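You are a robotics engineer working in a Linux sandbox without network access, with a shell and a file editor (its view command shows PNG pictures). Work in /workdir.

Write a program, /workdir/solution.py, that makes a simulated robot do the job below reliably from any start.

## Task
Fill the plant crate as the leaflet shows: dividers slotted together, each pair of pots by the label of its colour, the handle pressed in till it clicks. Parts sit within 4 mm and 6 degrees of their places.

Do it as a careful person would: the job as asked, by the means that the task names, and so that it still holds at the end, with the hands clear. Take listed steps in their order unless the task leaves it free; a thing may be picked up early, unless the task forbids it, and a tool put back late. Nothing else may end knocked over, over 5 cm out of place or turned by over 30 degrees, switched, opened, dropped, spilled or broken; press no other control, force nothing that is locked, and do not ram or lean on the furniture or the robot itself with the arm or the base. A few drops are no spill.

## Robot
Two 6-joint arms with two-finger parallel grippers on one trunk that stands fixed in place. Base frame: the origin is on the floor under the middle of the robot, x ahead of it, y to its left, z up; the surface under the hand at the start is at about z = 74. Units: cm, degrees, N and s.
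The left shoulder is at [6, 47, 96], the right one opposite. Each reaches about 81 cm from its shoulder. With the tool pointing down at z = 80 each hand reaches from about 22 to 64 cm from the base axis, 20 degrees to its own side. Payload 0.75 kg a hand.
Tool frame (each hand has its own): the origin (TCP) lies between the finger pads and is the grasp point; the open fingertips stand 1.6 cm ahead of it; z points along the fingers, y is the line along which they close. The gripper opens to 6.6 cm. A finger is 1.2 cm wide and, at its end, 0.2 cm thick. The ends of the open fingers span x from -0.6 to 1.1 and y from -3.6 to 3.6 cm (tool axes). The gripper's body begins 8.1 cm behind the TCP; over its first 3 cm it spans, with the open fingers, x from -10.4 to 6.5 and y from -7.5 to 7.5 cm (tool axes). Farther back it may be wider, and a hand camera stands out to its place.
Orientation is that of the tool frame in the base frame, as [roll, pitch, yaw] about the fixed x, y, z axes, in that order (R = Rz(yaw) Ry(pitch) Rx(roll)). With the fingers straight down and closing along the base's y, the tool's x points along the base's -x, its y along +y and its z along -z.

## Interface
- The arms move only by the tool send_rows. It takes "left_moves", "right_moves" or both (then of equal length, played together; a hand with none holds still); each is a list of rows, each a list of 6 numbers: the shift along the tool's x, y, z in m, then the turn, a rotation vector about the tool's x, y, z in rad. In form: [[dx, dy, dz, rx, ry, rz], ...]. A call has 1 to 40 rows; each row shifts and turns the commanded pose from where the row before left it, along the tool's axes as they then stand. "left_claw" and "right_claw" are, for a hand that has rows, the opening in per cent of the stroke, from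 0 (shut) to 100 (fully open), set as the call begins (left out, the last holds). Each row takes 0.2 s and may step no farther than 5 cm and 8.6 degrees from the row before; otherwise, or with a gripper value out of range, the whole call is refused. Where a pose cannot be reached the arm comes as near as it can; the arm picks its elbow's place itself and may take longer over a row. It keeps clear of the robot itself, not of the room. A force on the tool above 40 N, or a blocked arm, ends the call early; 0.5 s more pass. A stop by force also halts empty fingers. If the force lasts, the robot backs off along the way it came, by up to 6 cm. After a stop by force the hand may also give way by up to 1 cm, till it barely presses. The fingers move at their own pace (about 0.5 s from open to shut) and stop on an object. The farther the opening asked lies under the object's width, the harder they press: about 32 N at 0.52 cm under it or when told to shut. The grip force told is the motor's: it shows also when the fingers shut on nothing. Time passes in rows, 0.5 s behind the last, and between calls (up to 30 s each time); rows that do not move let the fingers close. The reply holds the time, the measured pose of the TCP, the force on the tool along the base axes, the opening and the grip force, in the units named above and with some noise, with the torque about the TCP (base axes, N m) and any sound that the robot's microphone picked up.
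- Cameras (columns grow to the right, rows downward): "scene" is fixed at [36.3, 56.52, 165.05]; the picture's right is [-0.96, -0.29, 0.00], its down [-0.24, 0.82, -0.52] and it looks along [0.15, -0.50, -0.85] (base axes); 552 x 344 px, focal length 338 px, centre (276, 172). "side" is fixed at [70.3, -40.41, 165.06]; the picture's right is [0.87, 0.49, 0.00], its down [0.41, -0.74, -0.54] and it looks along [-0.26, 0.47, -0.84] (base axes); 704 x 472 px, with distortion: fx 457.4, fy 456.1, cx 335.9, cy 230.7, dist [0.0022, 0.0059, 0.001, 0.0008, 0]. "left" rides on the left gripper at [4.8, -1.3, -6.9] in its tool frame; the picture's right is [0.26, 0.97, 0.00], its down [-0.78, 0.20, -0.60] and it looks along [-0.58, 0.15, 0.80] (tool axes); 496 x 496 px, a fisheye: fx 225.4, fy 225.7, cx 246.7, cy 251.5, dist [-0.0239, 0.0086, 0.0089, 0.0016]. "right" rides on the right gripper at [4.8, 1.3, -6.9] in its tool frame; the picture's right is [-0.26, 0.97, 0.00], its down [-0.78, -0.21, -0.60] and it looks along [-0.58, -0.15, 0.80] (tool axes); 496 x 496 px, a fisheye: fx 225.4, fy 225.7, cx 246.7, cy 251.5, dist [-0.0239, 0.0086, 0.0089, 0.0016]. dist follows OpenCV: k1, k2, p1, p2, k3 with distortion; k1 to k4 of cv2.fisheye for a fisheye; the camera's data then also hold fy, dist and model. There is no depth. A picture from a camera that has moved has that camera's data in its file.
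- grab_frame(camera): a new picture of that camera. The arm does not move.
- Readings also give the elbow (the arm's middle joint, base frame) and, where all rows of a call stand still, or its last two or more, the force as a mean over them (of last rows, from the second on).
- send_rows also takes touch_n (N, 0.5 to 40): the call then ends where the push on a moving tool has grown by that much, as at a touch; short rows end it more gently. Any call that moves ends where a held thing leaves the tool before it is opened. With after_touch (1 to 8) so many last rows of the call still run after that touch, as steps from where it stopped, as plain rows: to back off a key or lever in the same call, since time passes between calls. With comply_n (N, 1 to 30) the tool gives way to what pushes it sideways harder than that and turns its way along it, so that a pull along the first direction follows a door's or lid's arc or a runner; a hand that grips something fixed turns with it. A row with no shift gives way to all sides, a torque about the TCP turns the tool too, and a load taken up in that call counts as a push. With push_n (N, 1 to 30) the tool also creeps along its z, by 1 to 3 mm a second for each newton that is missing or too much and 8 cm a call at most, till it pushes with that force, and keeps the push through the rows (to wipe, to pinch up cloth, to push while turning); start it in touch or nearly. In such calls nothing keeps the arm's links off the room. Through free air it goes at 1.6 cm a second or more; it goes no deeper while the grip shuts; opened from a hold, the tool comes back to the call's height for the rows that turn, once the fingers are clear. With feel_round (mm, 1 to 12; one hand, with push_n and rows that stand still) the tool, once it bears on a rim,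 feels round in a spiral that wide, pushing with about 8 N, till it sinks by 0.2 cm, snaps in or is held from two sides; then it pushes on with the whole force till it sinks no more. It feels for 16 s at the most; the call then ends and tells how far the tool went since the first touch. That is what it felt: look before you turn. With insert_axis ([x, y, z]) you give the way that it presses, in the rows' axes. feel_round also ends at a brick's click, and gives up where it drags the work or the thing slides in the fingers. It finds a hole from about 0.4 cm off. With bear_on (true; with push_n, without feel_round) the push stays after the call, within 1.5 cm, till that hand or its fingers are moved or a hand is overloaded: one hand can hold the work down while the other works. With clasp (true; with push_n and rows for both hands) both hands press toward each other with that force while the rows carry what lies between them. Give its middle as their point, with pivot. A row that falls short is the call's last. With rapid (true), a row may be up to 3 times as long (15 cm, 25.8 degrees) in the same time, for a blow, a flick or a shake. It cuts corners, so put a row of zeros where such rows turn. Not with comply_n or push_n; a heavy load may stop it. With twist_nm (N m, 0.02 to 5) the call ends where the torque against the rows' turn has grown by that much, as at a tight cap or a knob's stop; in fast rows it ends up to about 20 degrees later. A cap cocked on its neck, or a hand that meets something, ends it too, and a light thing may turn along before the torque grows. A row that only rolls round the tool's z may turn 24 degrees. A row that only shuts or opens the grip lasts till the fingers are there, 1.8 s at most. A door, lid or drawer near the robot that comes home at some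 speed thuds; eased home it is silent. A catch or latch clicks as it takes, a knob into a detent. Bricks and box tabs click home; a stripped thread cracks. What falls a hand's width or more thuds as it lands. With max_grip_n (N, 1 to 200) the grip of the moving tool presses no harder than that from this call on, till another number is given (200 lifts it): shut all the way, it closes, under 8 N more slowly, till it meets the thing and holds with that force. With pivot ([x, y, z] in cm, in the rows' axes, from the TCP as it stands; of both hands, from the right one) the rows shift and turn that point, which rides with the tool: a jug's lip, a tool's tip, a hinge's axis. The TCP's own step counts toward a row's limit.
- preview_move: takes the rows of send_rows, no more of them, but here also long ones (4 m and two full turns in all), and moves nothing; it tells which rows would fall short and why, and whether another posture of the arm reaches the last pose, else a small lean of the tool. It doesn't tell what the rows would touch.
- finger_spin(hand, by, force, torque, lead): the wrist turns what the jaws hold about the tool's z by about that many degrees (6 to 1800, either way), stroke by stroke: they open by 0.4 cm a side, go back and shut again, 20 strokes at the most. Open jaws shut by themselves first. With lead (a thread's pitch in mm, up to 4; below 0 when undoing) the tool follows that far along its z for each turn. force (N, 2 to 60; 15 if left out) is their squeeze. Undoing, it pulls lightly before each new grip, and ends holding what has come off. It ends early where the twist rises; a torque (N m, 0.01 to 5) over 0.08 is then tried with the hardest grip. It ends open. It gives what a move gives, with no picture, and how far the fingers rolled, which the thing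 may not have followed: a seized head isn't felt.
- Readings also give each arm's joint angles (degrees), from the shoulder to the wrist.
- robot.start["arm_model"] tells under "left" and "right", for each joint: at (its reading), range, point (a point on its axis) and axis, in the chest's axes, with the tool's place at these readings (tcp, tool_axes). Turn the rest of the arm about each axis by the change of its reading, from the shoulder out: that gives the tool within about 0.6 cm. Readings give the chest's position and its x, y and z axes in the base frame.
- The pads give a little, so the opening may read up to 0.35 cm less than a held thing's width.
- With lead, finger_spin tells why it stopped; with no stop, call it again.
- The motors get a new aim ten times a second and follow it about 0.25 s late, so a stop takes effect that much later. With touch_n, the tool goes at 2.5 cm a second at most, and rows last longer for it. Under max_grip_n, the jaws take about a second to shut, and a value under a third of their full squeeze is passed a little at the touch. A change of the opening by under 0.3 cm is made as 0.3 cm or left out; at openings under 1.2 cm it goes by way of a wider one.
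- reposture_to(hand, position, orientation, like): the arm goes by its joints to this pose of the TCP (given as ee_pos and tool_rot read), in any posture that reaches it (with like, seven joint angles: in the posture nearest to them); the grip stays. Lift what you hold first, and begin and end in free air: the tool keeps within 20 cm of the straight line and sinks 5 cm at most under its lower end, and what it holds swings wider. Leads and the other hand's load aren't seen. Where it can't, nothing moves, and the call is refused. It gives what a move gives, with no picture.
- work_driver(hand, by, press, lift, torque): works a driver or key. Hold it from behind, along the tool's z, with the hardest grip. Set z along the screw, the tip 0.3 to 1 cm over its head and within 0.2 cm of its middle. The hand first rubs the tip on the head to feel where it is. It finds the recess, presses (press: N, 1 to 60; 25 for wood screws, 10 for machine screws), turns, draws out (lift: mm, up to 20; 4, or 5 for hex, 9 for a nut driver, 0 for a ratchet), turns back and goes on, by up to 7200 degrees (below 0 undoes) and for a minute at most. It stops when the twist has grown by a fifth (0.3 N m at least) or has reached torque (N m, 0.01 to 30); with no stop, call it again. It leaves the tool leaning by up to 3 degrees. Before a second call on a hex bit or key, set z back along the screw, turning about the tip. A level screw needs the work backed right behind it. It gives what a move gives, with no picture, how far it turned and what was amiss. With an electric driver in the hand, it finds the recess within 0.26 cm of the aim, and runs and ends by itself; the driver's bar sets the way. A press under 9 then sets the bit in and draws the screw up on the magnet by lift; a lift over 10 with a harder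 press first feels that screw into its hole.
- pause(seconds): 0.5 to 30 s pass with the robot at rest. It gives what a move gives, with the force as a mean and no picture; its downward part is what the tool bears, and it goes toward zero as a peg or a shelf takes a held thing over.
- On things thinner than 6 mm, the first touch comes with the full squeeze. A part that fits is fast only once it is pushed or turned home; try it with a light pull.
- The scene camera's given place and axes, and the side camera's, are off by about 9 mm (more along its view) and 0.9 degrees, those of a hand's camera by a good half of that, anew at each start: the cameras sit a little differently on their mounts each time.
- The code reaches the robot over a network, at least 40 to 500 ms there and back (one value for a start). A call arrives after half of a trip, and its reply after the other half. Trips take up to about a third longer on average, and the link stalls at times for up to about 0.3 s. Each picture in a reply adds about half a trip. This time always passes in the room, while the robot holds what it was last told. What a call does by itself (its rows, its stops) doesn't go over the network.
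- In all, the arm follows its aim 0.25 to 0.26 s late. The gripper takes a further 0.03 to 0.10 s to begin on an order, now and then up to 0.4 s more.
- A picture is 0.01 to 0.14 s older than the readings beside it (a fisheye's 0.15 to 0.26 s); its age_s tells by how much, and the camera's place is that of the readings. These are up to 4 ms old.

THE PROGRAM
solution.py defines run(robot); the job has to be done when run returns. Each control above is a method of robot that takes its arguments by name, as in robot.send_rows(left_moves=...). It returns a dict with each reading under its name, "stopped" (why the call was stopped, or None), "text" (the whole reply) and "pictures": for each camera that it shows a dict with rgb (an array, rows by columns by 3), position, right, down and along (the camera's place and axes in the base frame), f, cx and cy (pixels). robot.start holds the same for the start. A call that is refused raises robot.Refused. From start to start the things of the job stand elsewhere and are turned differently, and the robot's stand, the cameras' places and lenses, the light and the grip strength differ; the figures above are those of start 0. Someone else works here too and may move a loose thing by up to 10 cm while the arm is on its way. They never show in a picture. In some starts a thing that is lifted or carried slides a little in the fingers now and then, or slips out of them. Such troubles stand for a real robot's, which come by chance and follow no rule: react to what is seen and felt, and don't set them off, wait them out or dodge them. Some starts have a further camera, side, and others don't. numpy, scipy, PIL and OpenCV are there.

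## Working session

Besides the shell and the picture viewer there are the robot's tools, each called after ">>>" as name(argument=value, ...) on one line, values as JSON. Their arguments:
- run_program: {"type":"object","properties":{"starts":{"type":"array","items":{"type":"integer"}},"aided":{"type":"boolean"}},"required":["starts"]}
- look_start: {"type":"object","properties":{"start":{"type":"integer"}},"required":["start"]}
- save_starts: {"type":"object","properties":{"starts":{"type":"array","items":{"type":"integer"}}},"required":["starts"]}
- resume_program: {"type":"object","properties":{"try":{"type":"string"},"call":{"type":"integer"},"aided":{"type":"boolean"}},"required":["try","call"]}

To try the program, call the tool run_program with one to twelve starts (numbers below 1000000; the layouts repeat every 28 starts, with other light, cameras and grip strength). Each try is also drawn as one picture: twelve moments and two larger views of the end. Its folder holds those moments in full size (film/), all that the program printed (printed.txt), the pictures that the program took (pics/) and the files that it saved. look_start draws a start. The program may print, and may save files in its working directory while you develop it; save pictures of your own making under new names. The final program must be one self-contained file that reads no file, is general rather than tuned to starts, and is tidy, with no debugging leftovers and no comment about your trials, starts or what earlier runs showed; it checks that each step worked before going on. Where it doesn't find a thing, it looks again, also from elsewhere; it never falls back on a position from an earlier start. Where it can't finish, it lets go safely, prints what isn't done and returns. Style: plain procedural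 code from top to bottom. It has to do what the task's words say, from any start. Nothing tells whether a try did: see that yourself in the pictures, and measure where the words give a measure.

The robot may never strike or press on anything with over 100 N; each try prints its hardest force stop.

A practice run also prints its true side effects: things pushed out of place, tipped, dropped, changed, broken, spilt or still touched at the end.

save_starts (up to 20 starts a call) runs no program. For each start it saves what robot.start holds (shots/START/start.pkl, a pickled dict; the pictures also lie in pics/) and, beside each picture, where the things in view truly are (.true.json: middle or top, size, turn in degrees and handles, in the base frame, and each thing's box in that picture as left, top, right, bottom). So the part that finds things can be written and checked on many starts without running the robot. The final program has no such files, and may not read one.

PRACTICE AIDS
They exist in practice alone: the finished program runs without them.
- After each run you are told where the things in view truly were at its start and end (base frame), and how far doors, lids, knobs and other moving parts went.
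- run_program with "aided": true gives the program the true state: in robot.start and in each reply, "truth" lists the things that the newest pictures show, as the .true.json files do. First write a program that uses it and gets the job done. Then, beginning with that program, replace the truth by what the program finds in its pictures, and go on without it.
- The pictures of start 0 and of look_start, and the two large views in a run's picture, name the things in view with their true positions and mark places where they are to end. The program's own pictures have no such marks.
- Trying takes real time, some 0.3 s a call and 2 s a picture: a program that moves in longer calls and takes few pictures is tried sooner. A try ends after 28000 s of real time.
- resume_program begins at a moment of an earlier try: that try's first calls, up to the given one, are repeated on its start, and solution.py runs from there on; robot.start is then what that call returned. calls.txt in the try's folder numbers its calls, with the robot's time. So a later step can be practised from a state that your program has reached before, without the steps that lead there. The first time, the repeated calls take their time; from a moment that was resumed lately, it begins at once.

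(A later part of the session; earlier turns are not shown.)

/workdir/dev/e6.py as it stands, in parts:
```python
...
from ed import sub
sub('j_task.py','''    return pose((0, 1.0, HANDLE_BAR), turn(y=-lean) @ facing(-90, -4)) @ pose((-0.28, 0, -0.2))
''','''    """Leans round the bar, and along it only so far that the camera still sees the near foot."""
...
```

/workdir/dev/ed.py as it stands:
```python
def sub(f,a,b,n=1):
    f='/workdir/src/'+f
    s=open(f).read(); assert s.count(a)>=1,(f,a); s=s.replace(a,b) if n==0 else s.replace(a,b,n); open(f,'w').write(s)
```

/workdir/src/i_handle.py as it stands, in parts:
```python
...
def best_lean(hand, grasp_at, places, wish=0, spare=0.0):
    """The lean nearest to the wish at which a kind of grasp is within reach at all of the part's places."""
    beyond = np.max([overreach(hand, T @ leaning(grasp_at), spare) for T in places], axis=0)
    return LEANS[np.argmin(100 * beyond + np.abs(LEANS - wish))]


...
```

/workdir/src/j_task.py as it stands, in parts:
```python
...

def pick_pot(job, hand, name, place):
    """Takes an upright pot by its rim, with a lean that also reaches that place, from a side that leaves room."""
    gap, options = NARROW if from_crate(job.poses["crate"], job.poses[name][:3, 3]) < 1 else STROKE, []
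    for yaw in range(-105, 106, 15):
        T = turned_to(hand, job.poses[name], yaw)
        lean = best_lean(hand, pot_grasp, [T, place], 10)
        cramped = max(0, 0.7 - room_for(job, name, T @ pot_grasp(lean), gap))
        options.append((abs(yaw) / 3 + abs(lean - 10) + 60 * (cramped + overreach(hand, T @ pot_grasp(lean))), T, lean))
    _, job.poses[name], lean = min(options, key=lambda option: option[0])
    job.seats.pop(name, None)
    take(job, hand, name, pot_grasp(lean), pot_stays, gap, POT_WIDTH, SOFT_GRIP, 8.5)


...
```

```bash
cd /workdir; cat src/i_handle.py src/k_run.py src/e_arm.py
```

```text
# ---------------------------------------------------------------- handling
# A grasp is the tool's pose in a part's axes.

TRAVEL = 4.0
CRUISE = 11.5
SOFT_GRIP = 10
HARD_GRIP = 200
LEANS = np.arange(-20, 46)


def fingertips_at(place, rotation):
    return pose(place, rotation) @ pose((-0.28, 0, -TIP))


def aloft(job, hand, T, height):
    """T, raised till the gripper and what it holds are that high over the board."""
    points = gripper_points(hand.gap)
    if hand.holds:
        points = np.vstack([points, carry(hand.grip, job.things[hand.holds]["corners"])])
    return reachable(hand, raised(T, max(0, job.poses["board"][2, 3] + height - carry(T, points)[:, 2].min())))


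def astray(short):
    return np.linalg.norm(short[:3]) > 0.9 or np.linalg.norm(short[3:]) > 0.022


def travel(job, hand, stops, height=CRUISE, **options):
    """Up, across and down to these stops. A wide turn of the wrist goes the way that its joints allow.
    Where the tool stays far off twice, the robot's command isn't the one kept here, which is then put right."""
    swing = joints_for(hand, aloft(job, hand, stops[0], height), hand.zero) - hand.joints
    parts = np.linspace(0, 1, 2 + int(np.abs(swing[[3, 5]]).max() / 1.2))[1:-1]
    between = [forward(hand, hand.joints + part * swing)[0] for part in parts]
    way = [aloft(job, hand, T, height) for T in (true_pose(hand), *between, stops[0])]
    if astray(stroke(hand, way + stops, [2.5] + [TRAVEL] * (len(way) - 1) + [2.0] * len(stops), **options)):
        short = stroke(hand, stops[-1:])
        trace("   ASTRAY", hand.name, short * MM, astray(short))
        hand.command = nudge(hand.command, -short * astray(short))


def make_way(job, hand, crate=None):
    """Takes the other hand to where it is out of this one's way and has the crate in view."""
    left, right = job.hands
    if hand is right:
        other, T = left, lookout(job, left, 24, -45)
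    else:
        crate = job.poses["crate"] if crate is None else crate
        other, T = right, reachable(right, crate @ pose((-9, -19, 14), facing(50, 25)), REACH)
    if miss(other, T) > 3:
        travel(job, other, [T], gap=STROKE)


@lru_cache
def leaning(grasp_at):
    return np.array([grasp_at(lean) for lean in LEANS])


def best_lean(hand, grasp_at, places, wish=0, spare=0.0):
    """The lean nearest to the wish at which a kind of grasp is within reach at all of the part's places."""
    beyond = np.max([overreach(hand, T @ leaning(grasp_at), spare) for T in places], axis=0)
    return LEANS[np.argmin(100 * beyond + np.abs(LEANS - wish))]


def clearance(job, points, but):
    """About how far these points stay from the board and from all known things but those named."""
    least = points[:, 2].min() - job.poses["board"][2, 3] + BOARD_THICKNESS / 2
    for name in set(job.things) - {"left", "right", *but}:
        local = carry(inverse(job.poses[name]), points)
        least = min([least] + [(local @ planes[:, :3].T + planes[:, 3]).max(1).min()
                               for planes, _ in job.things[name]["solids"]])
    return least


def holding_at(job, hand, place, offset=(0, 0, 0), force=(0, 0, 0), tilt=None, pivot=np.zeros(3)):
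    """Where to send the tool to hold its part so far off a place in the crate, tilted about a point of the part
    and pushing with a force there; all in that place's axes."""
    place = job.poses["crate"] @ place
    T = place @ pose(pivot + offset, tilt) @ pose(-pivot) @ inverse(hand.grip)
    return pushing(hand, T, place[:3, :3] @ force, carry(hand.grip, pivot))


def feet_of(job, hand, place, feet):
    """How far the held part's feet are from where they would be at a place in the crate, in that place's axes."""
    return carry(inverse(job.poses["crate"] @ place) @ true_pose(hand) @ hand.grip, feet) - feet


def take(job, hand, name, grasp, belief, gap, width, force, height=CRUISE, tip=np.eye(4)):
    """Finds a part near its known place and shuts the fingers on it."""
    make_way(job, hand)
    travel(job, hand, [backed(job.poses[name] @ tip @ grasp, 4.5)], height, gap=gap)
    job.seats.pop(name, None)
    for _ in range(2):
        if look(job, [hand], [belief(job, name)])[name] < 0.4:
            hand.lost = name
            raise Trouble(f"the {name} is not where it was")
        notice_moves(job, job.poses[name][:3, 3], 8)
        T = job.poses[name] @ tip @ grasp
        if np.linalg.norm(carry(inverse(T), true_pose(hand)[:3, 3])[:2]) < 1.2:
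            break
        move(hand, [backed(T, 4.5)], 0.5, 1.5)
    move(hand, [backed(T, 2.5), T], 0.3, 1.0)
    trace("   grasp miss", step_between(T, true_pose(hand)) * MM)
    if miss(hand, T) < 0.8:
        set_gap(hand, 0, max_grip_n=force)
        trace("   gap", hand.gap)
    if abs(hand.gap - width) > 0.13 + 0.05 * width:
        let_go(job, hand, gap)
        raise Trouble(f"the fingers missed the {name}")
    hand.holds, hand.held_gap, hand.grasp = name, hand.gap, grasp
    note_grip(hand, inverse(true_pose(hand)) @ job.poses[name])
    look(job, [hand])


def pull_up(hand, height):
    """Draws the held part straight up out of its slots in short strokes, and rocks it where it binds."""
    hand.aim, start, risen, stuck = hand.read, true_pose(hand) @ hand.grip, 0.0, 0
    while risen < height - 0.6:
        aim = min(height, risen + 1.7)
        stroke(hand, [raised(start, aim) @ inverse(hand.grip)], 0.7, True)
        if (true_pose(hand) @ hand.grip)[2, 3] < start[2, 3] + aim - 0.8 + 0.2 * (aim < risen + 1):
            stuck += 1
            here, hand.aim = true_pose(hand) @ hand.grip, hand.read
            trace("   BINDS", step_between(start, here) * MM)
            if stuck > 4:
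                stroke(hand, [true_pose(hand)], 0.7, True)
                raise Trouble(f"the {hand.holds} is stuck")
            here = raised(start, here[2, 3] - start[2, 3])
            rocked = [here @ pose(rotation=turn(x * stuck, y * stuck)) @ inverse(hand.grip)
                      for x, y in ((1, 0), (0, 2), (-1, 0), (0, -2), (0, 0))]
            stroke(hand, [pushing(hand, T, (0, 0, 1 + stuck), hand.grip[:3, 3]) for T in rocked], 0.4, True)
        risen = (true_pose(hand) @ hand.grip)[2, 3] - start[2, 3]


def let_go(job, hand, gap):
    """Opens the fingers and draws them back."""
    place_riders(job)
    hand.holds, hand.aim = None, hand.read
    set_gap(hand, gap)
    T = true_pose(hand)
    stroke(hand, [backed(T, 1.5), backed(T, 4.5)], [0.8, 2.0])


def seated(job, name, shift, angle):
    return tie("crate", name, job.seats[name], shift, angle)


def leave_in(job, hand, gap, eyes, shift, angle):
    """Lets go of a part in the crate and finds how it stands there."""
    name = hand.holds
    job.seats[name] = inverse(job.poses["crate"]) @ true_pose(hand) @ hand.grip
    if name in job.pots:
        job.seats[name] = pose((*job.seats[name][:2, 3], FLOOR), turn(z=heading(job.seats[name])))
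    let_go(job, hand, gap)
    if look(job, eyes, [seated(job, name, shift, angle)])[name] < 0.35:
        hand.lost = name
        raise Trouble(f"the {name} is not to be seen in the crate")


def off_seat(job, name, seat, points):
    """How far these points of a part in the crate are from their places, in the axes of its seat."""
    return carry(inverse(seat) @ job.seats[name], points) - points


def free_spots(job, hand, name, near, goal=None):
    """Places for a pot on the board within the hand's reach, clear of the rack, of the other pots, and of the crate
    and its way to a goal; the roomy and near ones first."""
    spots = carry(job.poses["board"], level_grid(12.5, 26)[::2, ::2].reshape(-1, 3) - (0, 13, 0))
    room = from_crate(job.poses["crate"], spots) if goal is None else from_way(job, goal, spots) - 1
    for other in set(job.pots) - {name}:
        room = np.minimum(room, np.linalg.norm(spots - job.poses[other][:3, 3], axis=1) - 3.5)
    far = np.linalg.norm(spots - hand.points[SHOULDER], axis=1)
    cost = np.linalg.norm(spots - near, axis=1) + 40 * np.maximum(0, 5 - room) + 3 * np.maximum(0, 42 - far)
    return [spots[k] for k in np.argsort(cost) if room[k] > 3.5 and 36 < far[k] < 68]


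def set_down(job, hand, place, gap):
    """Sets the held pot down on the board, after a look from over and beyond the place that it is still free."""
    T = place @ inverse(hand.grip)
    beyond = pose((*5 * unit((T - T @ hand.mount)[:2, 3]), 0)) @ T
    travel(job, hand, [aloft(job, hand, beyond, 7.2)], 7.2)
    look(job, [hand])
    notice_moves(job, place[:3, 3], 8)
    travel(job, hand, [raised(place, 1.5) @ inverse(hand.grip)], 7.0)
    look(job, [hand])
    stroke(hand, [raised(place, -0.25) @ inverse(hand.grip)], 0.5, True)
    name = hand.holds
    let_go(job, hand, gap)
    job.poses[name] = place


# ---------------------------------------------------------------- the job


def take_stock(job):
    survey(job)
    look(job, job.hands, [racked(job, name) for name in rack_parts()])
    job.labels = label_colours(job)


def put_aside(job, hand):
    """Sets the held pot down on the nearest free spot."""
    name = hand.holds
    set_down(job, hand, standing_place(job, hand, name, true_pose(hand)[:3, 3]), STROKE)
    hand.lost = name


def seek_part(job, hand, name):
    """Looks for a divider, a label or the handle from farther off, and from several sides."""
    for yaw in (0, -40, -80):
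        over = pose(job.poses[name][:3, 3], turn(z=yaw)) @ pose((-8, 0, 19), facing(0, 20))
        travel(job, hand, [reachable(hand, over, REACH)], gap=STROKE)
        if look(job, [hand], [stays(job, name, (0.6, 0.6, 0.2), 3)])[name] > 0.5:
            return
    raise Trouble(f"the {name} is not to be found")


def recover(job):
    """After a step has failed: frees a hand of its pot, and finds again what a hand has lost."""
    for hand in job.hands:
        if hand.holds in job.pots:
            put_aside(job, hand)
        name, hand.lost = hand.lost, None
        if name:
            (seek_pot if name in job.pots else seek_part)(job, hand, name)


def persist(job, step, *details):
    """Does a step, and does it again where it fails."""
    for tries_left in range(6, -1, -1):
        try:
            recover(job)
            return step(job, *details)
        except (Trouble, job.robot.Refused) as trouble:
            trace("TROUBLE", job.robot.n, trouble)
            checkpoint(job)
            if not tries_left:
                raise
            print(f"Trying again: {trouble}.")


def withdraw(job, hand):
    """Lowers what a hand still holds onto the crate or the board, lets go, and lifts the hand clear."""
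    if hand.holds:
        corners = carry(true_pose(hand) @ hand.grip, job.things[hand.holds]["corners"])
        floor = job.poses["board"][2, 3] + RIM * (from_crate(job.poses["crate"], corners).min() == 0)
        hand.holds = None
        stroke(hand, [raised(true_pose(hand), min(0, floor - corners[:, 2].min()))], 0.5, True, touch_n=10)
        let_go(job, hand, STROKE)
    stroke(hand, [aloft(job, hand, raised(true_pose(hand), 3), 16)], blocked=True)


def job_steps():
    """The steps of the job in their order: what each is called, its function, and what that is given."""
    steps = [("finding the kit", take_stock), ("finding the pots", gather_pots),
             ("bringing the crate within reach", shift_crate),
             ("first short divider", fit_divider, "first short divider", short_seat(-3.3), short_grasp, 6.7, 0.2),
             ("second short divider", fit_divider, "second short divider", short_seat(3.3), short_grasp, 6.7, 0.2),
             ("long divider", fit_divider, "long divider", pose((0, 0, FLOOR)), long_grasp, 10, -0.2, -5)]
    steps += [(f"{colour} pot", plant_pot, index) for index, (colour, _) in enumerate(CELLS)]
    steps += [("centring the pots", check_pots)]
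    steps += [(f"{colour} label", fit_label, colour) for colour in reversed(ROWS)]
    return steps + [("handle", fit_handle), ("pressing the handle home", press_handle)]


def run(robot):
    job = SimpleNamespace(robot=robot, hands=[make_hand(robot, name) for name in ("left", "right")],
                          things={}, poses={}, seats={}, pots={}, blues={}, views=[])
    steps = job_steps()
    for done, (_, *step) in enumerate(steps):
        try:
            persist(job, *step)
        except (Trouble, robot.Refused) as trouble:
            print(f"Stopped: {trouble}. Not done: {', '.join(what for what, *_ in steps[done:])}.")
            break
    else:
        print("The crate is filled and its handle has clicked home.")
    for hand in job.hands:
        try:
            withdraw(job, hand)
        except (Trouble, robot.Refused) as trouble:
            print(f"The {hand.name} hand may not be clear: {trouble}.")
# ---------------------------------------------------------------- arms
# A hand has three poses: as commanded, as read from its motors, and as it truly is.
# The command lies off the reading by the arm's sag, and on the move also by each joint's friction.
# The truth lies off the reading by a bias (joint offsets and a small rest), learnt from pictures.

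JOINTS = [0, 1, 3, 4, 5, 6]
DOWN = np.diag([-1.0, 1.0, -1.0])
STROKE = 6.6
WRIST = 20.0
REACH = 59.2
FOLDED = 25.0
SHOULDER = 1
WRIST_BEND = 4
SPARE_RANGE = (0, 0, 0, 9, 0, 9)
LEVERS = np.array([55.0, 55.0, 30.0, 15.0, 20.0, 7.0])
STIFFNESS = np.array([2e4, 2e4, 2e4, 7e3, 7e3, 2e3])
# For each joint: a fixed part, and a part for each cm of the level distance to the hand's weight.
SAG = np.radians([[0, 0.35, -0.4, 0, 0, 0], [0, -0.0326, 0, -0.055, -0.026, 0]])
FRICTION = np.radians([[0.19, 0.26, 0.47, 0.2, 0.27, 0.2], [0, 0.0188, 0, 0, 0, 0]])


class Trouble(Exception):
    """A step of the job that could not be done."""


def forward(hand, joints):
    """Tool pose at these joint angles (rad), and how each joint moves the tool."""
    T, axes, points = np.eye(4), [], []
    for axis, point, angle in zip(hand.axes, hand.points, joints - hand.zero):
        axes.append(T[:3, :3] @ axis)
        points.append(carry(T, point))
        R = cv2.Rodrigues(axis * angle)[0]
        T = T @ pose(point - R @ point, R)
    T = T @ hand.tool_at_zero
    return T, np.c_[np.cross(axes, T[:3, 3] - points), axes].T


def joints_for(hand, T, joints):
    scale = np.repeat([1 / WRIST, 1], 3)
    for _ in range(30):
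        now, J = forward(hand, joints)
        J = J * scale[:, None]
        step = np.linalg.solve(J.T @ J + 1e-4 * np.eye(6), J.T @ (scale * step_between(now, T)))
        joints = joints + step * min(1, 0.3 / (np.abs(step).max() + 1e-12))
        joints = np.clip(joints, *hand.limits.T)
        if np.abs(step).max() < 1e-5:
            break
    return joints


def stretch(hand, T):
    """Distance from shoulder to wrist for tool poses; a low wrist counts more, as the shoulder's range ends."""
    arm = T[..., :3, 3] - WRIST * T[..., :3, 2] - hand.points[SHOULDER]
    return np.linalg.norm(arm, axis=-1) + 0.25 * np.maximum(0, -arm[..., 2])


def overreach(hand, T, spare=0.0):
    """By how much tool poses lie beyond the arm's reach, less what is to be spare; too near counts a little."""
    return np.maximum(stretch(hand, T) + spare - REACH, 0.15 * (FOLDED - stretch(hand, T))).clip(0)


def reachable(hand, T, most=REACH + 0.5, least=FOLDED):
    """T, shifted toward the shoulder or away from it as far as need be."""
    T, inward = T.copy(), unit(hand.points[SHOULDER, :2] - T[:2, 3])
    for _ in range(8):
        T[:2, 3] += inward * (stretch(hand, T) - np.clip(stretch(hand, T), least, most))
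    return T


def attainable(hand, T):
    """Whether the joints allow this pose of the tool, with the elbow and the wrist both bent."""
    if overreach(hand, T) > 0.5:
        return False
    joints = joints_for(hand, T, hand.zero)
    return joints[WRIST_BEND] > 0.3 and np.abs(step_between(forward(hand, joints)[0], T)).max() < 0.02


def command_for(hand, aim, joints, strain=0.0):
    """The command that keeps the tool at the aim, against this share (-1 to 1) of each joint's friction."""
    T, J = forward(hand, joints)
    levers = np.cross(J[3:].T, 10 * T[:3, 2])[:, 2] - J[2]
    fixed, loaded = SAG + strain * FRICTION
    return nudge(aim, step_between(T, forward(hand, joints + fixed + loaded * levers + hand.trim)[0]))


def pushing(hand, T, force, point=(0, 0, 0)):
    """Where to send the soft arm so that its tool, held up at T, pushes with this force at this point of its own."""
    now, J = forward(hand, hand.joints)
    torque = J.T @ np.r_[force, np.cross(T[:3, :3] @ point, force)]
    return nudge(T, step_between(now, forward(hand, hand.joints + torque / STIFFNESS)[0]))


def take_readings(hand, reply):
    hand.read = pose(reply[hand.name + "_ee_pos"], turn(*reply[hand.name + "_tool_rot"]))
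    hand.joints = np.radians(reply[hand.name + "_joint angles"])[JOINTS]
    hand.gap = reply[hand.name + "_finger_gap"]


def make_hand(robot, name):
    model = robot.start["arm_model"][name]
    chest = np.array(robot.start["chest position"])
    hand = SimpleNamespace(robot=robot, name=name, holds=None, lost=None, heard="", adrift=0)
    hand.axes = unit(np.array(model["axis"])[JOINTS])
    hand.points = np.array(model["point"])[JOINTS] + chest
    hand.zero = np.radians(model["at"])[JOINTS]
    hand.limits = np.radians(np.array(model["range"])[JOINTS] + np.outer(SPARE_RANGE, (1, -1)))
    hand.tool_at_zero = pose(model["tcp"] + chest, Rotation.from_matrix(np.transpose(model["tool_axes"])).as_matrix())
    take_readings(hand, robot.start)
    hand.trim, hand.bias = np.zeros(6), np.zeros(12)
    hand.aim, hand.command = hand.read, command_for(hand, hand.read, hand.joints)
    hand.bias_doubt = np.diag(np.r_[np.radians([0.7, 0.7, 1.2, 2, 2.5, 4]), [0.2] * 3, np.radians([0.4] * 3)] ** 2)
    hand.mount = hand.given_mount = inverse(hand.read) @ camera_pose(robot.start["pictures"][name])
    return hand


def bias_map(hand, joints):
    return np.c_[forward(hand, joints)[1], np.eye(6)]


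def true_pose(hand):
    return nudge(hand.read, bias_map(hand, hand.joints) @ hand.bias)


def reading_for(hand, T, joints):
    """What the motors read when the tool truly is at T."""
    read = T
    for _ in range(2):
        joints = joints_for(hand, read, joints)
        read = nudge(T, -bias_map(hand, joints) @ hand.bias)
    return read


def learn_bias(hand, seen):
    """Takes in that a picture showed the tool at this pose."""
    H, doubt = bias_map(hand, hand.joints), hand.bias_doubt
    doubt[6:, 6:] += np.diag(np.r_[[0.1] * 3, np.radians([0.25] * 3)] ** 2)
    gain = doubt @ H.T @ np.linalg.inv(H @ doubt @ H.T + np.diag(np.r_[[0.005] * 3, [2e-4] * 3] ** 2))
    hand.bias = hand.bias + gain @ (step_between(hand.read, seen) - H @ hand.bias)
    hand.bias_doubt = doubt - gain @ H @ doubt


def send(hand, commands, gap=None, **options):
    """Leads the command through these poses, a row for each where the step allows it."""
    rows, at = [], hand.command
    for T in commands:
        step = step_between(at, T)
        count = int(max(1, np.ceil(np.linalg.norm(step[:3]) / 4.8), np.ceil(np.linalg.norm(step[3:]) / 0.14)))
        for _ in range(count):
            rows.append((np.r_[step[:3] @ at[:3, :3] / 100, step[3:] @ at[:3, :3]] / count).tolist())
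            at = nudge(at, step / count)
    if gap is not None:
        options[hand.name + "_claw"] = float(np.clip(100 * gap / STROKE, 0, 100))
    for first in range(0, len(rows), 40):
        reply = hand.robot.send_rows(**{hand.name + "_moves": rows[first:first + 40]}, **options)
        take_readings(hand, reply)
        hand.command = at
        hand.heard += str(reply.get("heard", ""))
        reply["short"] = reply["stopped"] or any("out of reach" in key for key in reply)
        if reply["short"]:
            hand.aim, hand.command, hand.adrift = hand.read, command_for(hand, hand.read, hand.joints), 2
            break
    if hand.holds and (hand.gap < 0.5 * hand.held_gap or "left the tool" in str(reply["stopped"])):
        hand.lost, hand.holds = hand.holds, None
        raise Trouble(f"the {hand.lost} slipped out of the fingers")
    return reply


def paces(length, pace, easing):
    """The shares of a way that its rows end at; when easing, the last ones get shorter."""
    left = [0.0]
    while left[-1] < length or len(left) < 2:
        left.append(left[-1] + (min(pace, 0.3 + left[-1]) if easing else pace))
    return 1 - np.array(left[-2::-1]) / left[-1]


def stroke(hand, stops, pace=2.5, blocked=False, **options):
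    """Moves the tool through true poses, pace cm a row, with each joint's friction added on the way.
    Unless the way may be blocked, what it then falls short by is returned, and trims the sag;
    after a stop it tells instead how the robot's command lies off the one kept here."""
    aim, strain, commands = hand.aim, np.zeros(6), []
    joints = joints_for(hand, aim, hand.joints)
    for k, (T, speed) in enumerate(zip(stops, np.broadcast_to(pace, len(stops)))):
        start, step = aim, step_between(aim, reading_for(hand, reachable(hand, T, REACH + 0.7, 0), joints))
        length = max(np.linalg.norm(step[:3]), np.degrees(np.linalg.norm(step[3:])) * speed / min(7, 1 + 3 * speed))
        for part in paces(length, speed, k == len(stops) - 1):
            aim = nudge(start, step * part)
            before, joints = joints, joints_for(hand, aim, joints)
            strain = np.clip(strain + (joints - before) * LEVERS / 0.06, -1, 1)
            commands.append(command_for(hand, aim, joints, strain))
    hand.aim = aim
    reply = send(hand, commands + commands[-1:] * 2 + [command_for(hand, aim, joints)], **options)
    if reply["stopped"] and not blocked:
        raise Trouble(f"the {hand.name} hand has met something on its way")
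    if blocked or reply["short"]:
        return np.zeros(6)
    J, short = forward(hand, joints)[1], step_between(hand.read, aim)
    lag = np.linalg.lstsq(J, short, rcond=1e-3)[0] * (np.abs(strain) == 1)
    trace_stroke(hand, joints, strain, short, stops)
    if hand.adrift:
        hand.command, hand.adrift = nudge(hand.command, -J @ lag), hand.adrift - 1
    else:
        hand.trim = np.clip(hand.trim + 0.35 * np.clip(lag, -0.008, 0.008), -0.012, 0.012)
    hand.aim = hand.read
    return short


def miss(hand, T):
    """How far the tool is from T, counting a turn by what it does 10 cm away."""
    step = step_between(true_pose(hand), T)
    return max(np.linalg.norm(step[:3]), 10 * np.linalg.norm(step[3:]))


def move(hand, stops, within=1.0, pace=2.5, **options):
    """A stroke, and further ones until the tool is that near to the last stop."""
    stroke(hand, stops, pace, **options)
    for _ in range(3):
        if miss(hand, stops[-1]) > within:
            stroke(hand, stops[-1:], np.min(pace))


def set_gap(hand, gap, **options):
    send(hand, [hand.command] * 2, gap, **options)


def facing(yaw, lean=0.0):
    """Fingers down, the camera looking along yaw, the fingertips leaning that way too."""
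    return turn(0, -lean, yaw) @ DOWN
```

```bash
cd /workdir; cp -r src src_v7; cat dev/t_preach.py; cat dev/ed.py; cat dev/sum.sh; cat dev/harness.py
```

```text
from lib import *
import re
for d in sorted(glob.glob('/workdir/runs/050_*')+glob.glob('/workdir/runs/048_start[67]*')):
    L=open(d+'/log.txt').read(); run=os.path.basename(d).replace('start','')
    ms=list(re.finditer(r'look (\d+) [^\n]*\n   pot over',L))
    m=ms[0]; job=job_at(run,m.group(1)); h=job.hands[1]
    if not h.holds: continue
    C=job.poses['crate']; cell=min(CELLS,key=lambda c:apart(C@c[1],job.poses[h.holds]))[1]; seat=turned_to(h,C@cell)
    lean=min(LEANS,key=lambda l:np.abs(pot_grasp(l)-h.grasp).max()); T=seat@inverse(h.grip)
    print(run.ljust(8),C[:2,3].round(1),cell[:2,3],'lean',lean,'plan %.1f low %.1f grip %.1f read %.1f'%(stretch(h,raised(seat,3)@h.grasp),stretch(h,seat@h.grasp),stretch(h,T),stretch(h,reading_for(h,T,h.joints))),'elbow %.0f'%np.degrees(h.joints[2]),(step_between(h.grasp,inverse(h.grip))*MM).round(1),np.degrees(h.bias[:6]).round(1))
def sub(f,a,b,n=1):
    f='/workdir/src/'+f
    s=open(f).read(); assert s.count(a)>=1,(f,a); s=s.replace(a,b) if n==0 else s.replace(a,b,n); open(f,'w').write(s)
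#!/bin/sh
# sum.sh run : the unusual lines of each log
for d in /workdir/runs/$1*; do echo "== $(basename $d)"; grep -E "TROUBLE|ADRIFT|FREE|BINDS|SLIDE|STOP|KEY|CRATE|Stopped" $d/log.txt | grep -vE "heard snap|stops so far|KEY.*stopped in" | cut -c1-${2:-140} | head -${3:-30}; done

# ---- development harness
import pickle,time,os
np.set_printoptions(suppress=True,linewidth=220,precision=2)
DEG=np.array([1,1,1,57.3,57.3,57.3]); MM=np.array([10,10,10,57.3,57.3,57.3])
_print=print
def print(*a,**k):
    with open('log.txt','a') as f: _print(*a,**k,file=f)
class Counted:
    def __init__(s,robot,n=0): s.robot,s.n,s.start,s.Refused,s.last=robot,n,robot.start,robot.Refused,robot.start
    def __getattr__(s,k):
        f=getattr(s.robot,k)
        def g(**a):
            r=f(**a); s.n+=1; s.last=r if 'time' in r else s.last
            if r.get('truth'): s.truth=r['truth']
            if r.get('stopped'): print('  STOP',s.n,r['stopped'])
            for key in r:
                if not key.startswith(('left_','right_','chest')) and 'allow a turn' not in key and key not in ('time','text','stopped','pictures','truth','taken'): print('  KEY',s.n,key,str(r[key])[:150])
            return r
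        return g
def draw(pic,cam,things,poses,names=None,s=2):
    im=cv2.resize(pic['rgb'][:,:,::-1],None,fx=s,fy=s,interpolation=cv2.INTER_CUBIC)
    for n in names or things:
        if not len(things[n]['edges']): continue
        l=scan(pic,cam,n,things,poses,2)
        if l is None: continue
        o,t=nearest_edges(l['strength'])
        for (u,v),oo,tt in zip(l['uv'],o,t):
            cv2.circle(im,(int((u+.5)*s*16-8),int((v+.5)*s*16-8)),int(7*s),(0,255,0) if abs(oo)<.9 and tt>.3 else (0,0,255),-1,cv2.LINE_AA,4)
    return im
def frozen(job):
    hands=[SimpleNamespace(**{k:v for k,v in vars(h).items() if k!='robot'}) for h in job.hands]
    d={k:v for k,v in vars(job).items() if k not in('robot','hands','views')}
    d['views']=[({k:v for k,v in p.items() if k!='smooth'},c,n) for p,c,n in job.views]
    return dict(d,hands=hands,n=job.robot.n)
VERB=1
def trace_look(job,tally):
    if VERB: print(f'  look {job.robot.n}',' '.join(f'{c[0]}:{n.split()[0][:5]} {a}/{b}' for (c,n),(a,b) in tally.items()))
    pickle.dump(frozen(job),open(f'look_{job.robot.n:03d}.pkl','wb'))
def checkpoint(job):
    pickle.dump(frozen(job),open(f'look_{job.robot.n:03d}.pkl','wb')); print('checkpoint',job.robot.n); pot_truth(job)
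def thaw(robot,path):
    d=pickle.load(open(path,'rb')); robot=Counted(robot,d.pop('n')); job=SimpleNamespace(**d,robot=robot); vars(job).setdefault("blues",{})
    for h in job.hands: h.robot=robot; vars(h).setdefault('heard',''); vars(h).setdefault('lost',None); vars(h).setdefault('adrift',0)
    job.things.update({n:f for n,(f,_) in rack_parts().items()}); job.things.update(board=board_shape(),crate=crate_shape()); job.things.update({n:pot_shape() for n in job.pots if n in job.things})
    return job
def true_of(job,word): return [(t['centre'],t['yaw'],t['tilt']) for t in getattr(job.robot,'truth',[]) if word in t['name']]
def new_job(robot):
    robot=Counted(robot)
    return SimpleNamespace(robot=robot,hands=[make_hand(robot,n) for n in('left','right')],things={},poses={},seats={},pots={},blues={},views=[])
def report(t): _print(t); print(t)
def trace(*a,**k): print(*a,**k)
def trace_slide(hand,grip):
    d=step_between(hand.grip,grip)*MM; tcp=(inverse(grip)[:3,3]-inverse(hand.grip)[:3,3])*10
    if np.abs(tcp).max()>2.5 or np.abs(d[3:]).max()>2.5: print('   SLIDE',hand.holds,tcp,d[3:])

def pot_truth(job):
    tr=vars(job.robot).get('truth'); cr=[t for t in tr or [] if t['name']=='plant crate']
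    if not cr: return
    yaw=heading(job.poses['crate']); ty=(cr[0]['yaw']+90+90)%180-90; yaw=np.clip(yaw,ty-.5,ty+.5)
    C=inverse(pose(cr[0]['centre'],turn(z=yaw))); out=[]
    P=np.array([carry(C,t['centre'])[:2] for t in tr if 'potted' in t['name']]).reshape(-1,2)
    for n in job.pots:
        if n in job.seats and len(P):
            e=job.seats[n][:2,3]; p=P[np.argmin(np.linalg.norm(P-e,axis=1))]; c=min((c[:2,3] for _,c in CELLS),key=lambda c:np.linalg.norm(c-e))
            if np.linalg.norm(p-e)<1: out.append(f'{c} est {(e-c)*10} true {(p-c)*10}')
    if out: print('   TRUTH',' | '.join(out))
def trace_free(free,n,s):
    if free and (np.linalg.norm(s[:3])>6 or np.linalg.norm(s[3:])>.8): print('   FREE',n,s)
def run(robot):
    do_steps(new_job(robot),0)
def do_steps(job, first, last=99):
    steps=job_steps()
    for done, (what, *step) in enumerate(steps):
        if not first <= done < last:
            continue
        try:
            persist(job, *step)
            trace("STEP", done, what, end=" ")
            checkpoint(job)
        except (Trouble, job.robot.Refused) as trouble:
            report(f"Stopped, as {trouble}. Not done: {', '.join(step[0] for step in steps[done:])}.")
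            break
    for hand in job.hands:
        withdraw(job, hand)
def trace_stroke(hand,joints,strain,short,stops):
    import sys
    f=sys._getframe(2); who=f.f_code.co_name+'<'+f.f_back.f_code.co_name
    T,J=forward(hand,joints); levers=np.cross(J[3:].T,10*T[:3,2])[:,2]-J[2]
    with open('strokes.pkl','ab') as o: pickle.dump(dict(n=hand.robot.n,hand=hand.name,joints=joints,strain=strain,short=short,J=J,levers=levers,trim=hand.trim,holds=hand.holds,who=who,adrift=hand.adrift,stretch=stretch(hand,T),count=len(stops)),o)
```

```bash
cd /workdir/dev; python3 - <<'E'
from ed import sub
sub('j_task.py','''def pick_pot(job, hand, name, place):''','''def pot_lean(hand, places):
    """The lean that leaves the arm some spare reach with a pot, as far as the gripper stays over the other pots."""
    least, ample = (best_lean(hand, pot_grasp, places, 10, spare) for spare in (0, 1.8))
    return max(least, min(ample, 34))


def pick_pot(job, hand, name, place):''')
sub('j_task.py','lean = best_lean(hand, pot_grasp, [T, place], 10)','lean = pot_lean(hand, [T, place])')
E
cd ..; ./mk.sh; cd dev; python3 t_preach.py
```

```text
048_60   [43.8 -0.8] [3.3 6.6] lean 22 plan 59.3 low 59.1 grip 59.3 read 60.4 elbow 24 [ 2.4  0.   1.6  0.  -0.1  0. ] [-0.5 -0.  -0.2  2.1 -2.7 -0.7]
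048_61   [43.3  2.9] [3.3 6.6] lean 31 plan 58.9 low 58.8 grip 59.0 read 58.6 elbow 42 [2.  0.  0.4 0.  0.2 0. ] [-0.4  0.4 -0.4  1.7  1.6  1.5]
048_63   [37.9  2.1] [3.3 6.6] lean 21 plan 59.0 low 58.7 grip 59.1 read 59.1 elbow 36 [1.7 0.  1.2 0.  0.5 0. ] [ 0.4  0.3 -0.8  1.8  1.2 -0.2]
048_67   [42.9  1.7] [3.3 6.6] lean 27 plan 59.0 low 58.8 grip 59.3 read 59.7 elbow 32 [3.1 0.  1.2 0.  0.5 0. ] [-1.1 -0.4  0.6  2.6 -1.4 -0.3]
048_71   [38.1  3. ] [3.3 6.6] lean 23 plan 59.1 low 58.9 grip 58.9 read 58.9 elbow 39 [ 1.2  0.  -0.8  0.  -0.2  0. ] [ 0.  -0.3  0.1  0.5  0.3  1.1]
048_74   [39.2  1.9] [3.3 6.6] lean 22 plan 59.0 low 58.8 grip 58.9 read 59.2 elbow 37 [1.  0.  0.2 0.  0.2 0. ] [ 0.7 -0.5 -0.   2.6 -1.6 -4.3]
048_75   [36.6  2.1] [3.3 6.6] lean 18 plan 59.4 low 59.1 grip 59.6 read 58.7 elbow 40 [2.8 0.  5.1 0.  0.6 0. ] [-0.6  0.  -0.   0.3  3.7  0.1]
048_78   [42.5  2.1] [3.3 6.6] lean 27 plan 59.0 low 58.8 grip 59.1 read 60.0 elbow 25 [ 0.2  0.  -4.3  0.   1.   0. ] [-0.2 -0.4  0.1  1.8 -0.9 -5.4]
050_100  [38.3  2.6] [3.3 6.6] lean 22 plan 59.1 low 58.9 grip 59.1 read 59.3 elbow 35 [1.5 0.  1.3 0.  0.2 0. ] [-0.6 -0.1 -0.5  3.2  1.1 -0.9]
050_103  [36.7  2. ] [3.3 6.6] lean 22 plan 57.9 low 57.6 grip 57.6 read 56.7 elbow 53 [-0.3  0.  -0.8  0.  -0.1  0. ] [-0.8  0.1  0.1  0.4  3.5 -0. ]
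050_106  [42.7  2.9] [3.3 6.6] lean 29 plan 59.2 low 59.0 grip 59.2 read 59.6 elbow 34 [1.  0.  0.6 0.  0.3 0. ] [-0.8 -0.2  0.1  1.7 -1.1 -5.7]
050_109  [42.7  2.1] [3.3 6.6] lean 27 plan 59.2 low 59.0 grip 59.7 read 59.5 elbow 32 [ 2.1  0.  -3.3  0.   1.7  0. ] [ 0.6  0.2  0.3 -2.2 -0.5  2.9]
050_38   [43.7  2.1] [3.3 6.6] lean 29 plan 59.0 low 58.9 grip 58.9 read 59.5 elbow 34 [ 2.   0.   2.   0.  -0.4  0. ] [-1.3  0.1 -0.   3.5 -1.1 -1.3]
050_87   [42.6  2. ] [3.3 6.6] lean 27 plan 59.0 low 58.8 grip 59.2 read 59.9 elbow 29 [1.  0.  0.6 0.  0.9 0. ] [ 1.4  0.2  0.3 -5.6 -1.3 -3.3]
050_88   [44.  -0.5] [3.3 6.6] lean 23 plan 59.3 low 59.1 grip 59.2 read 60.4 elbow 24 [ 1.3  0.   2.6  0.  -0.   0. ] [-0.3 -0.1  0.1  1.8 -2.8 -0.5]
050_95   [42.8  2.1] [3.3 6.6] lean 28 plan 58.8 low 58.7 grip 58.9 read 59.1 elbow 36 [0.3 0.  0.2 0.  0.6 0. ] [-1.2 -0.2  0.4  2.8 -1.2 -0.3]
```

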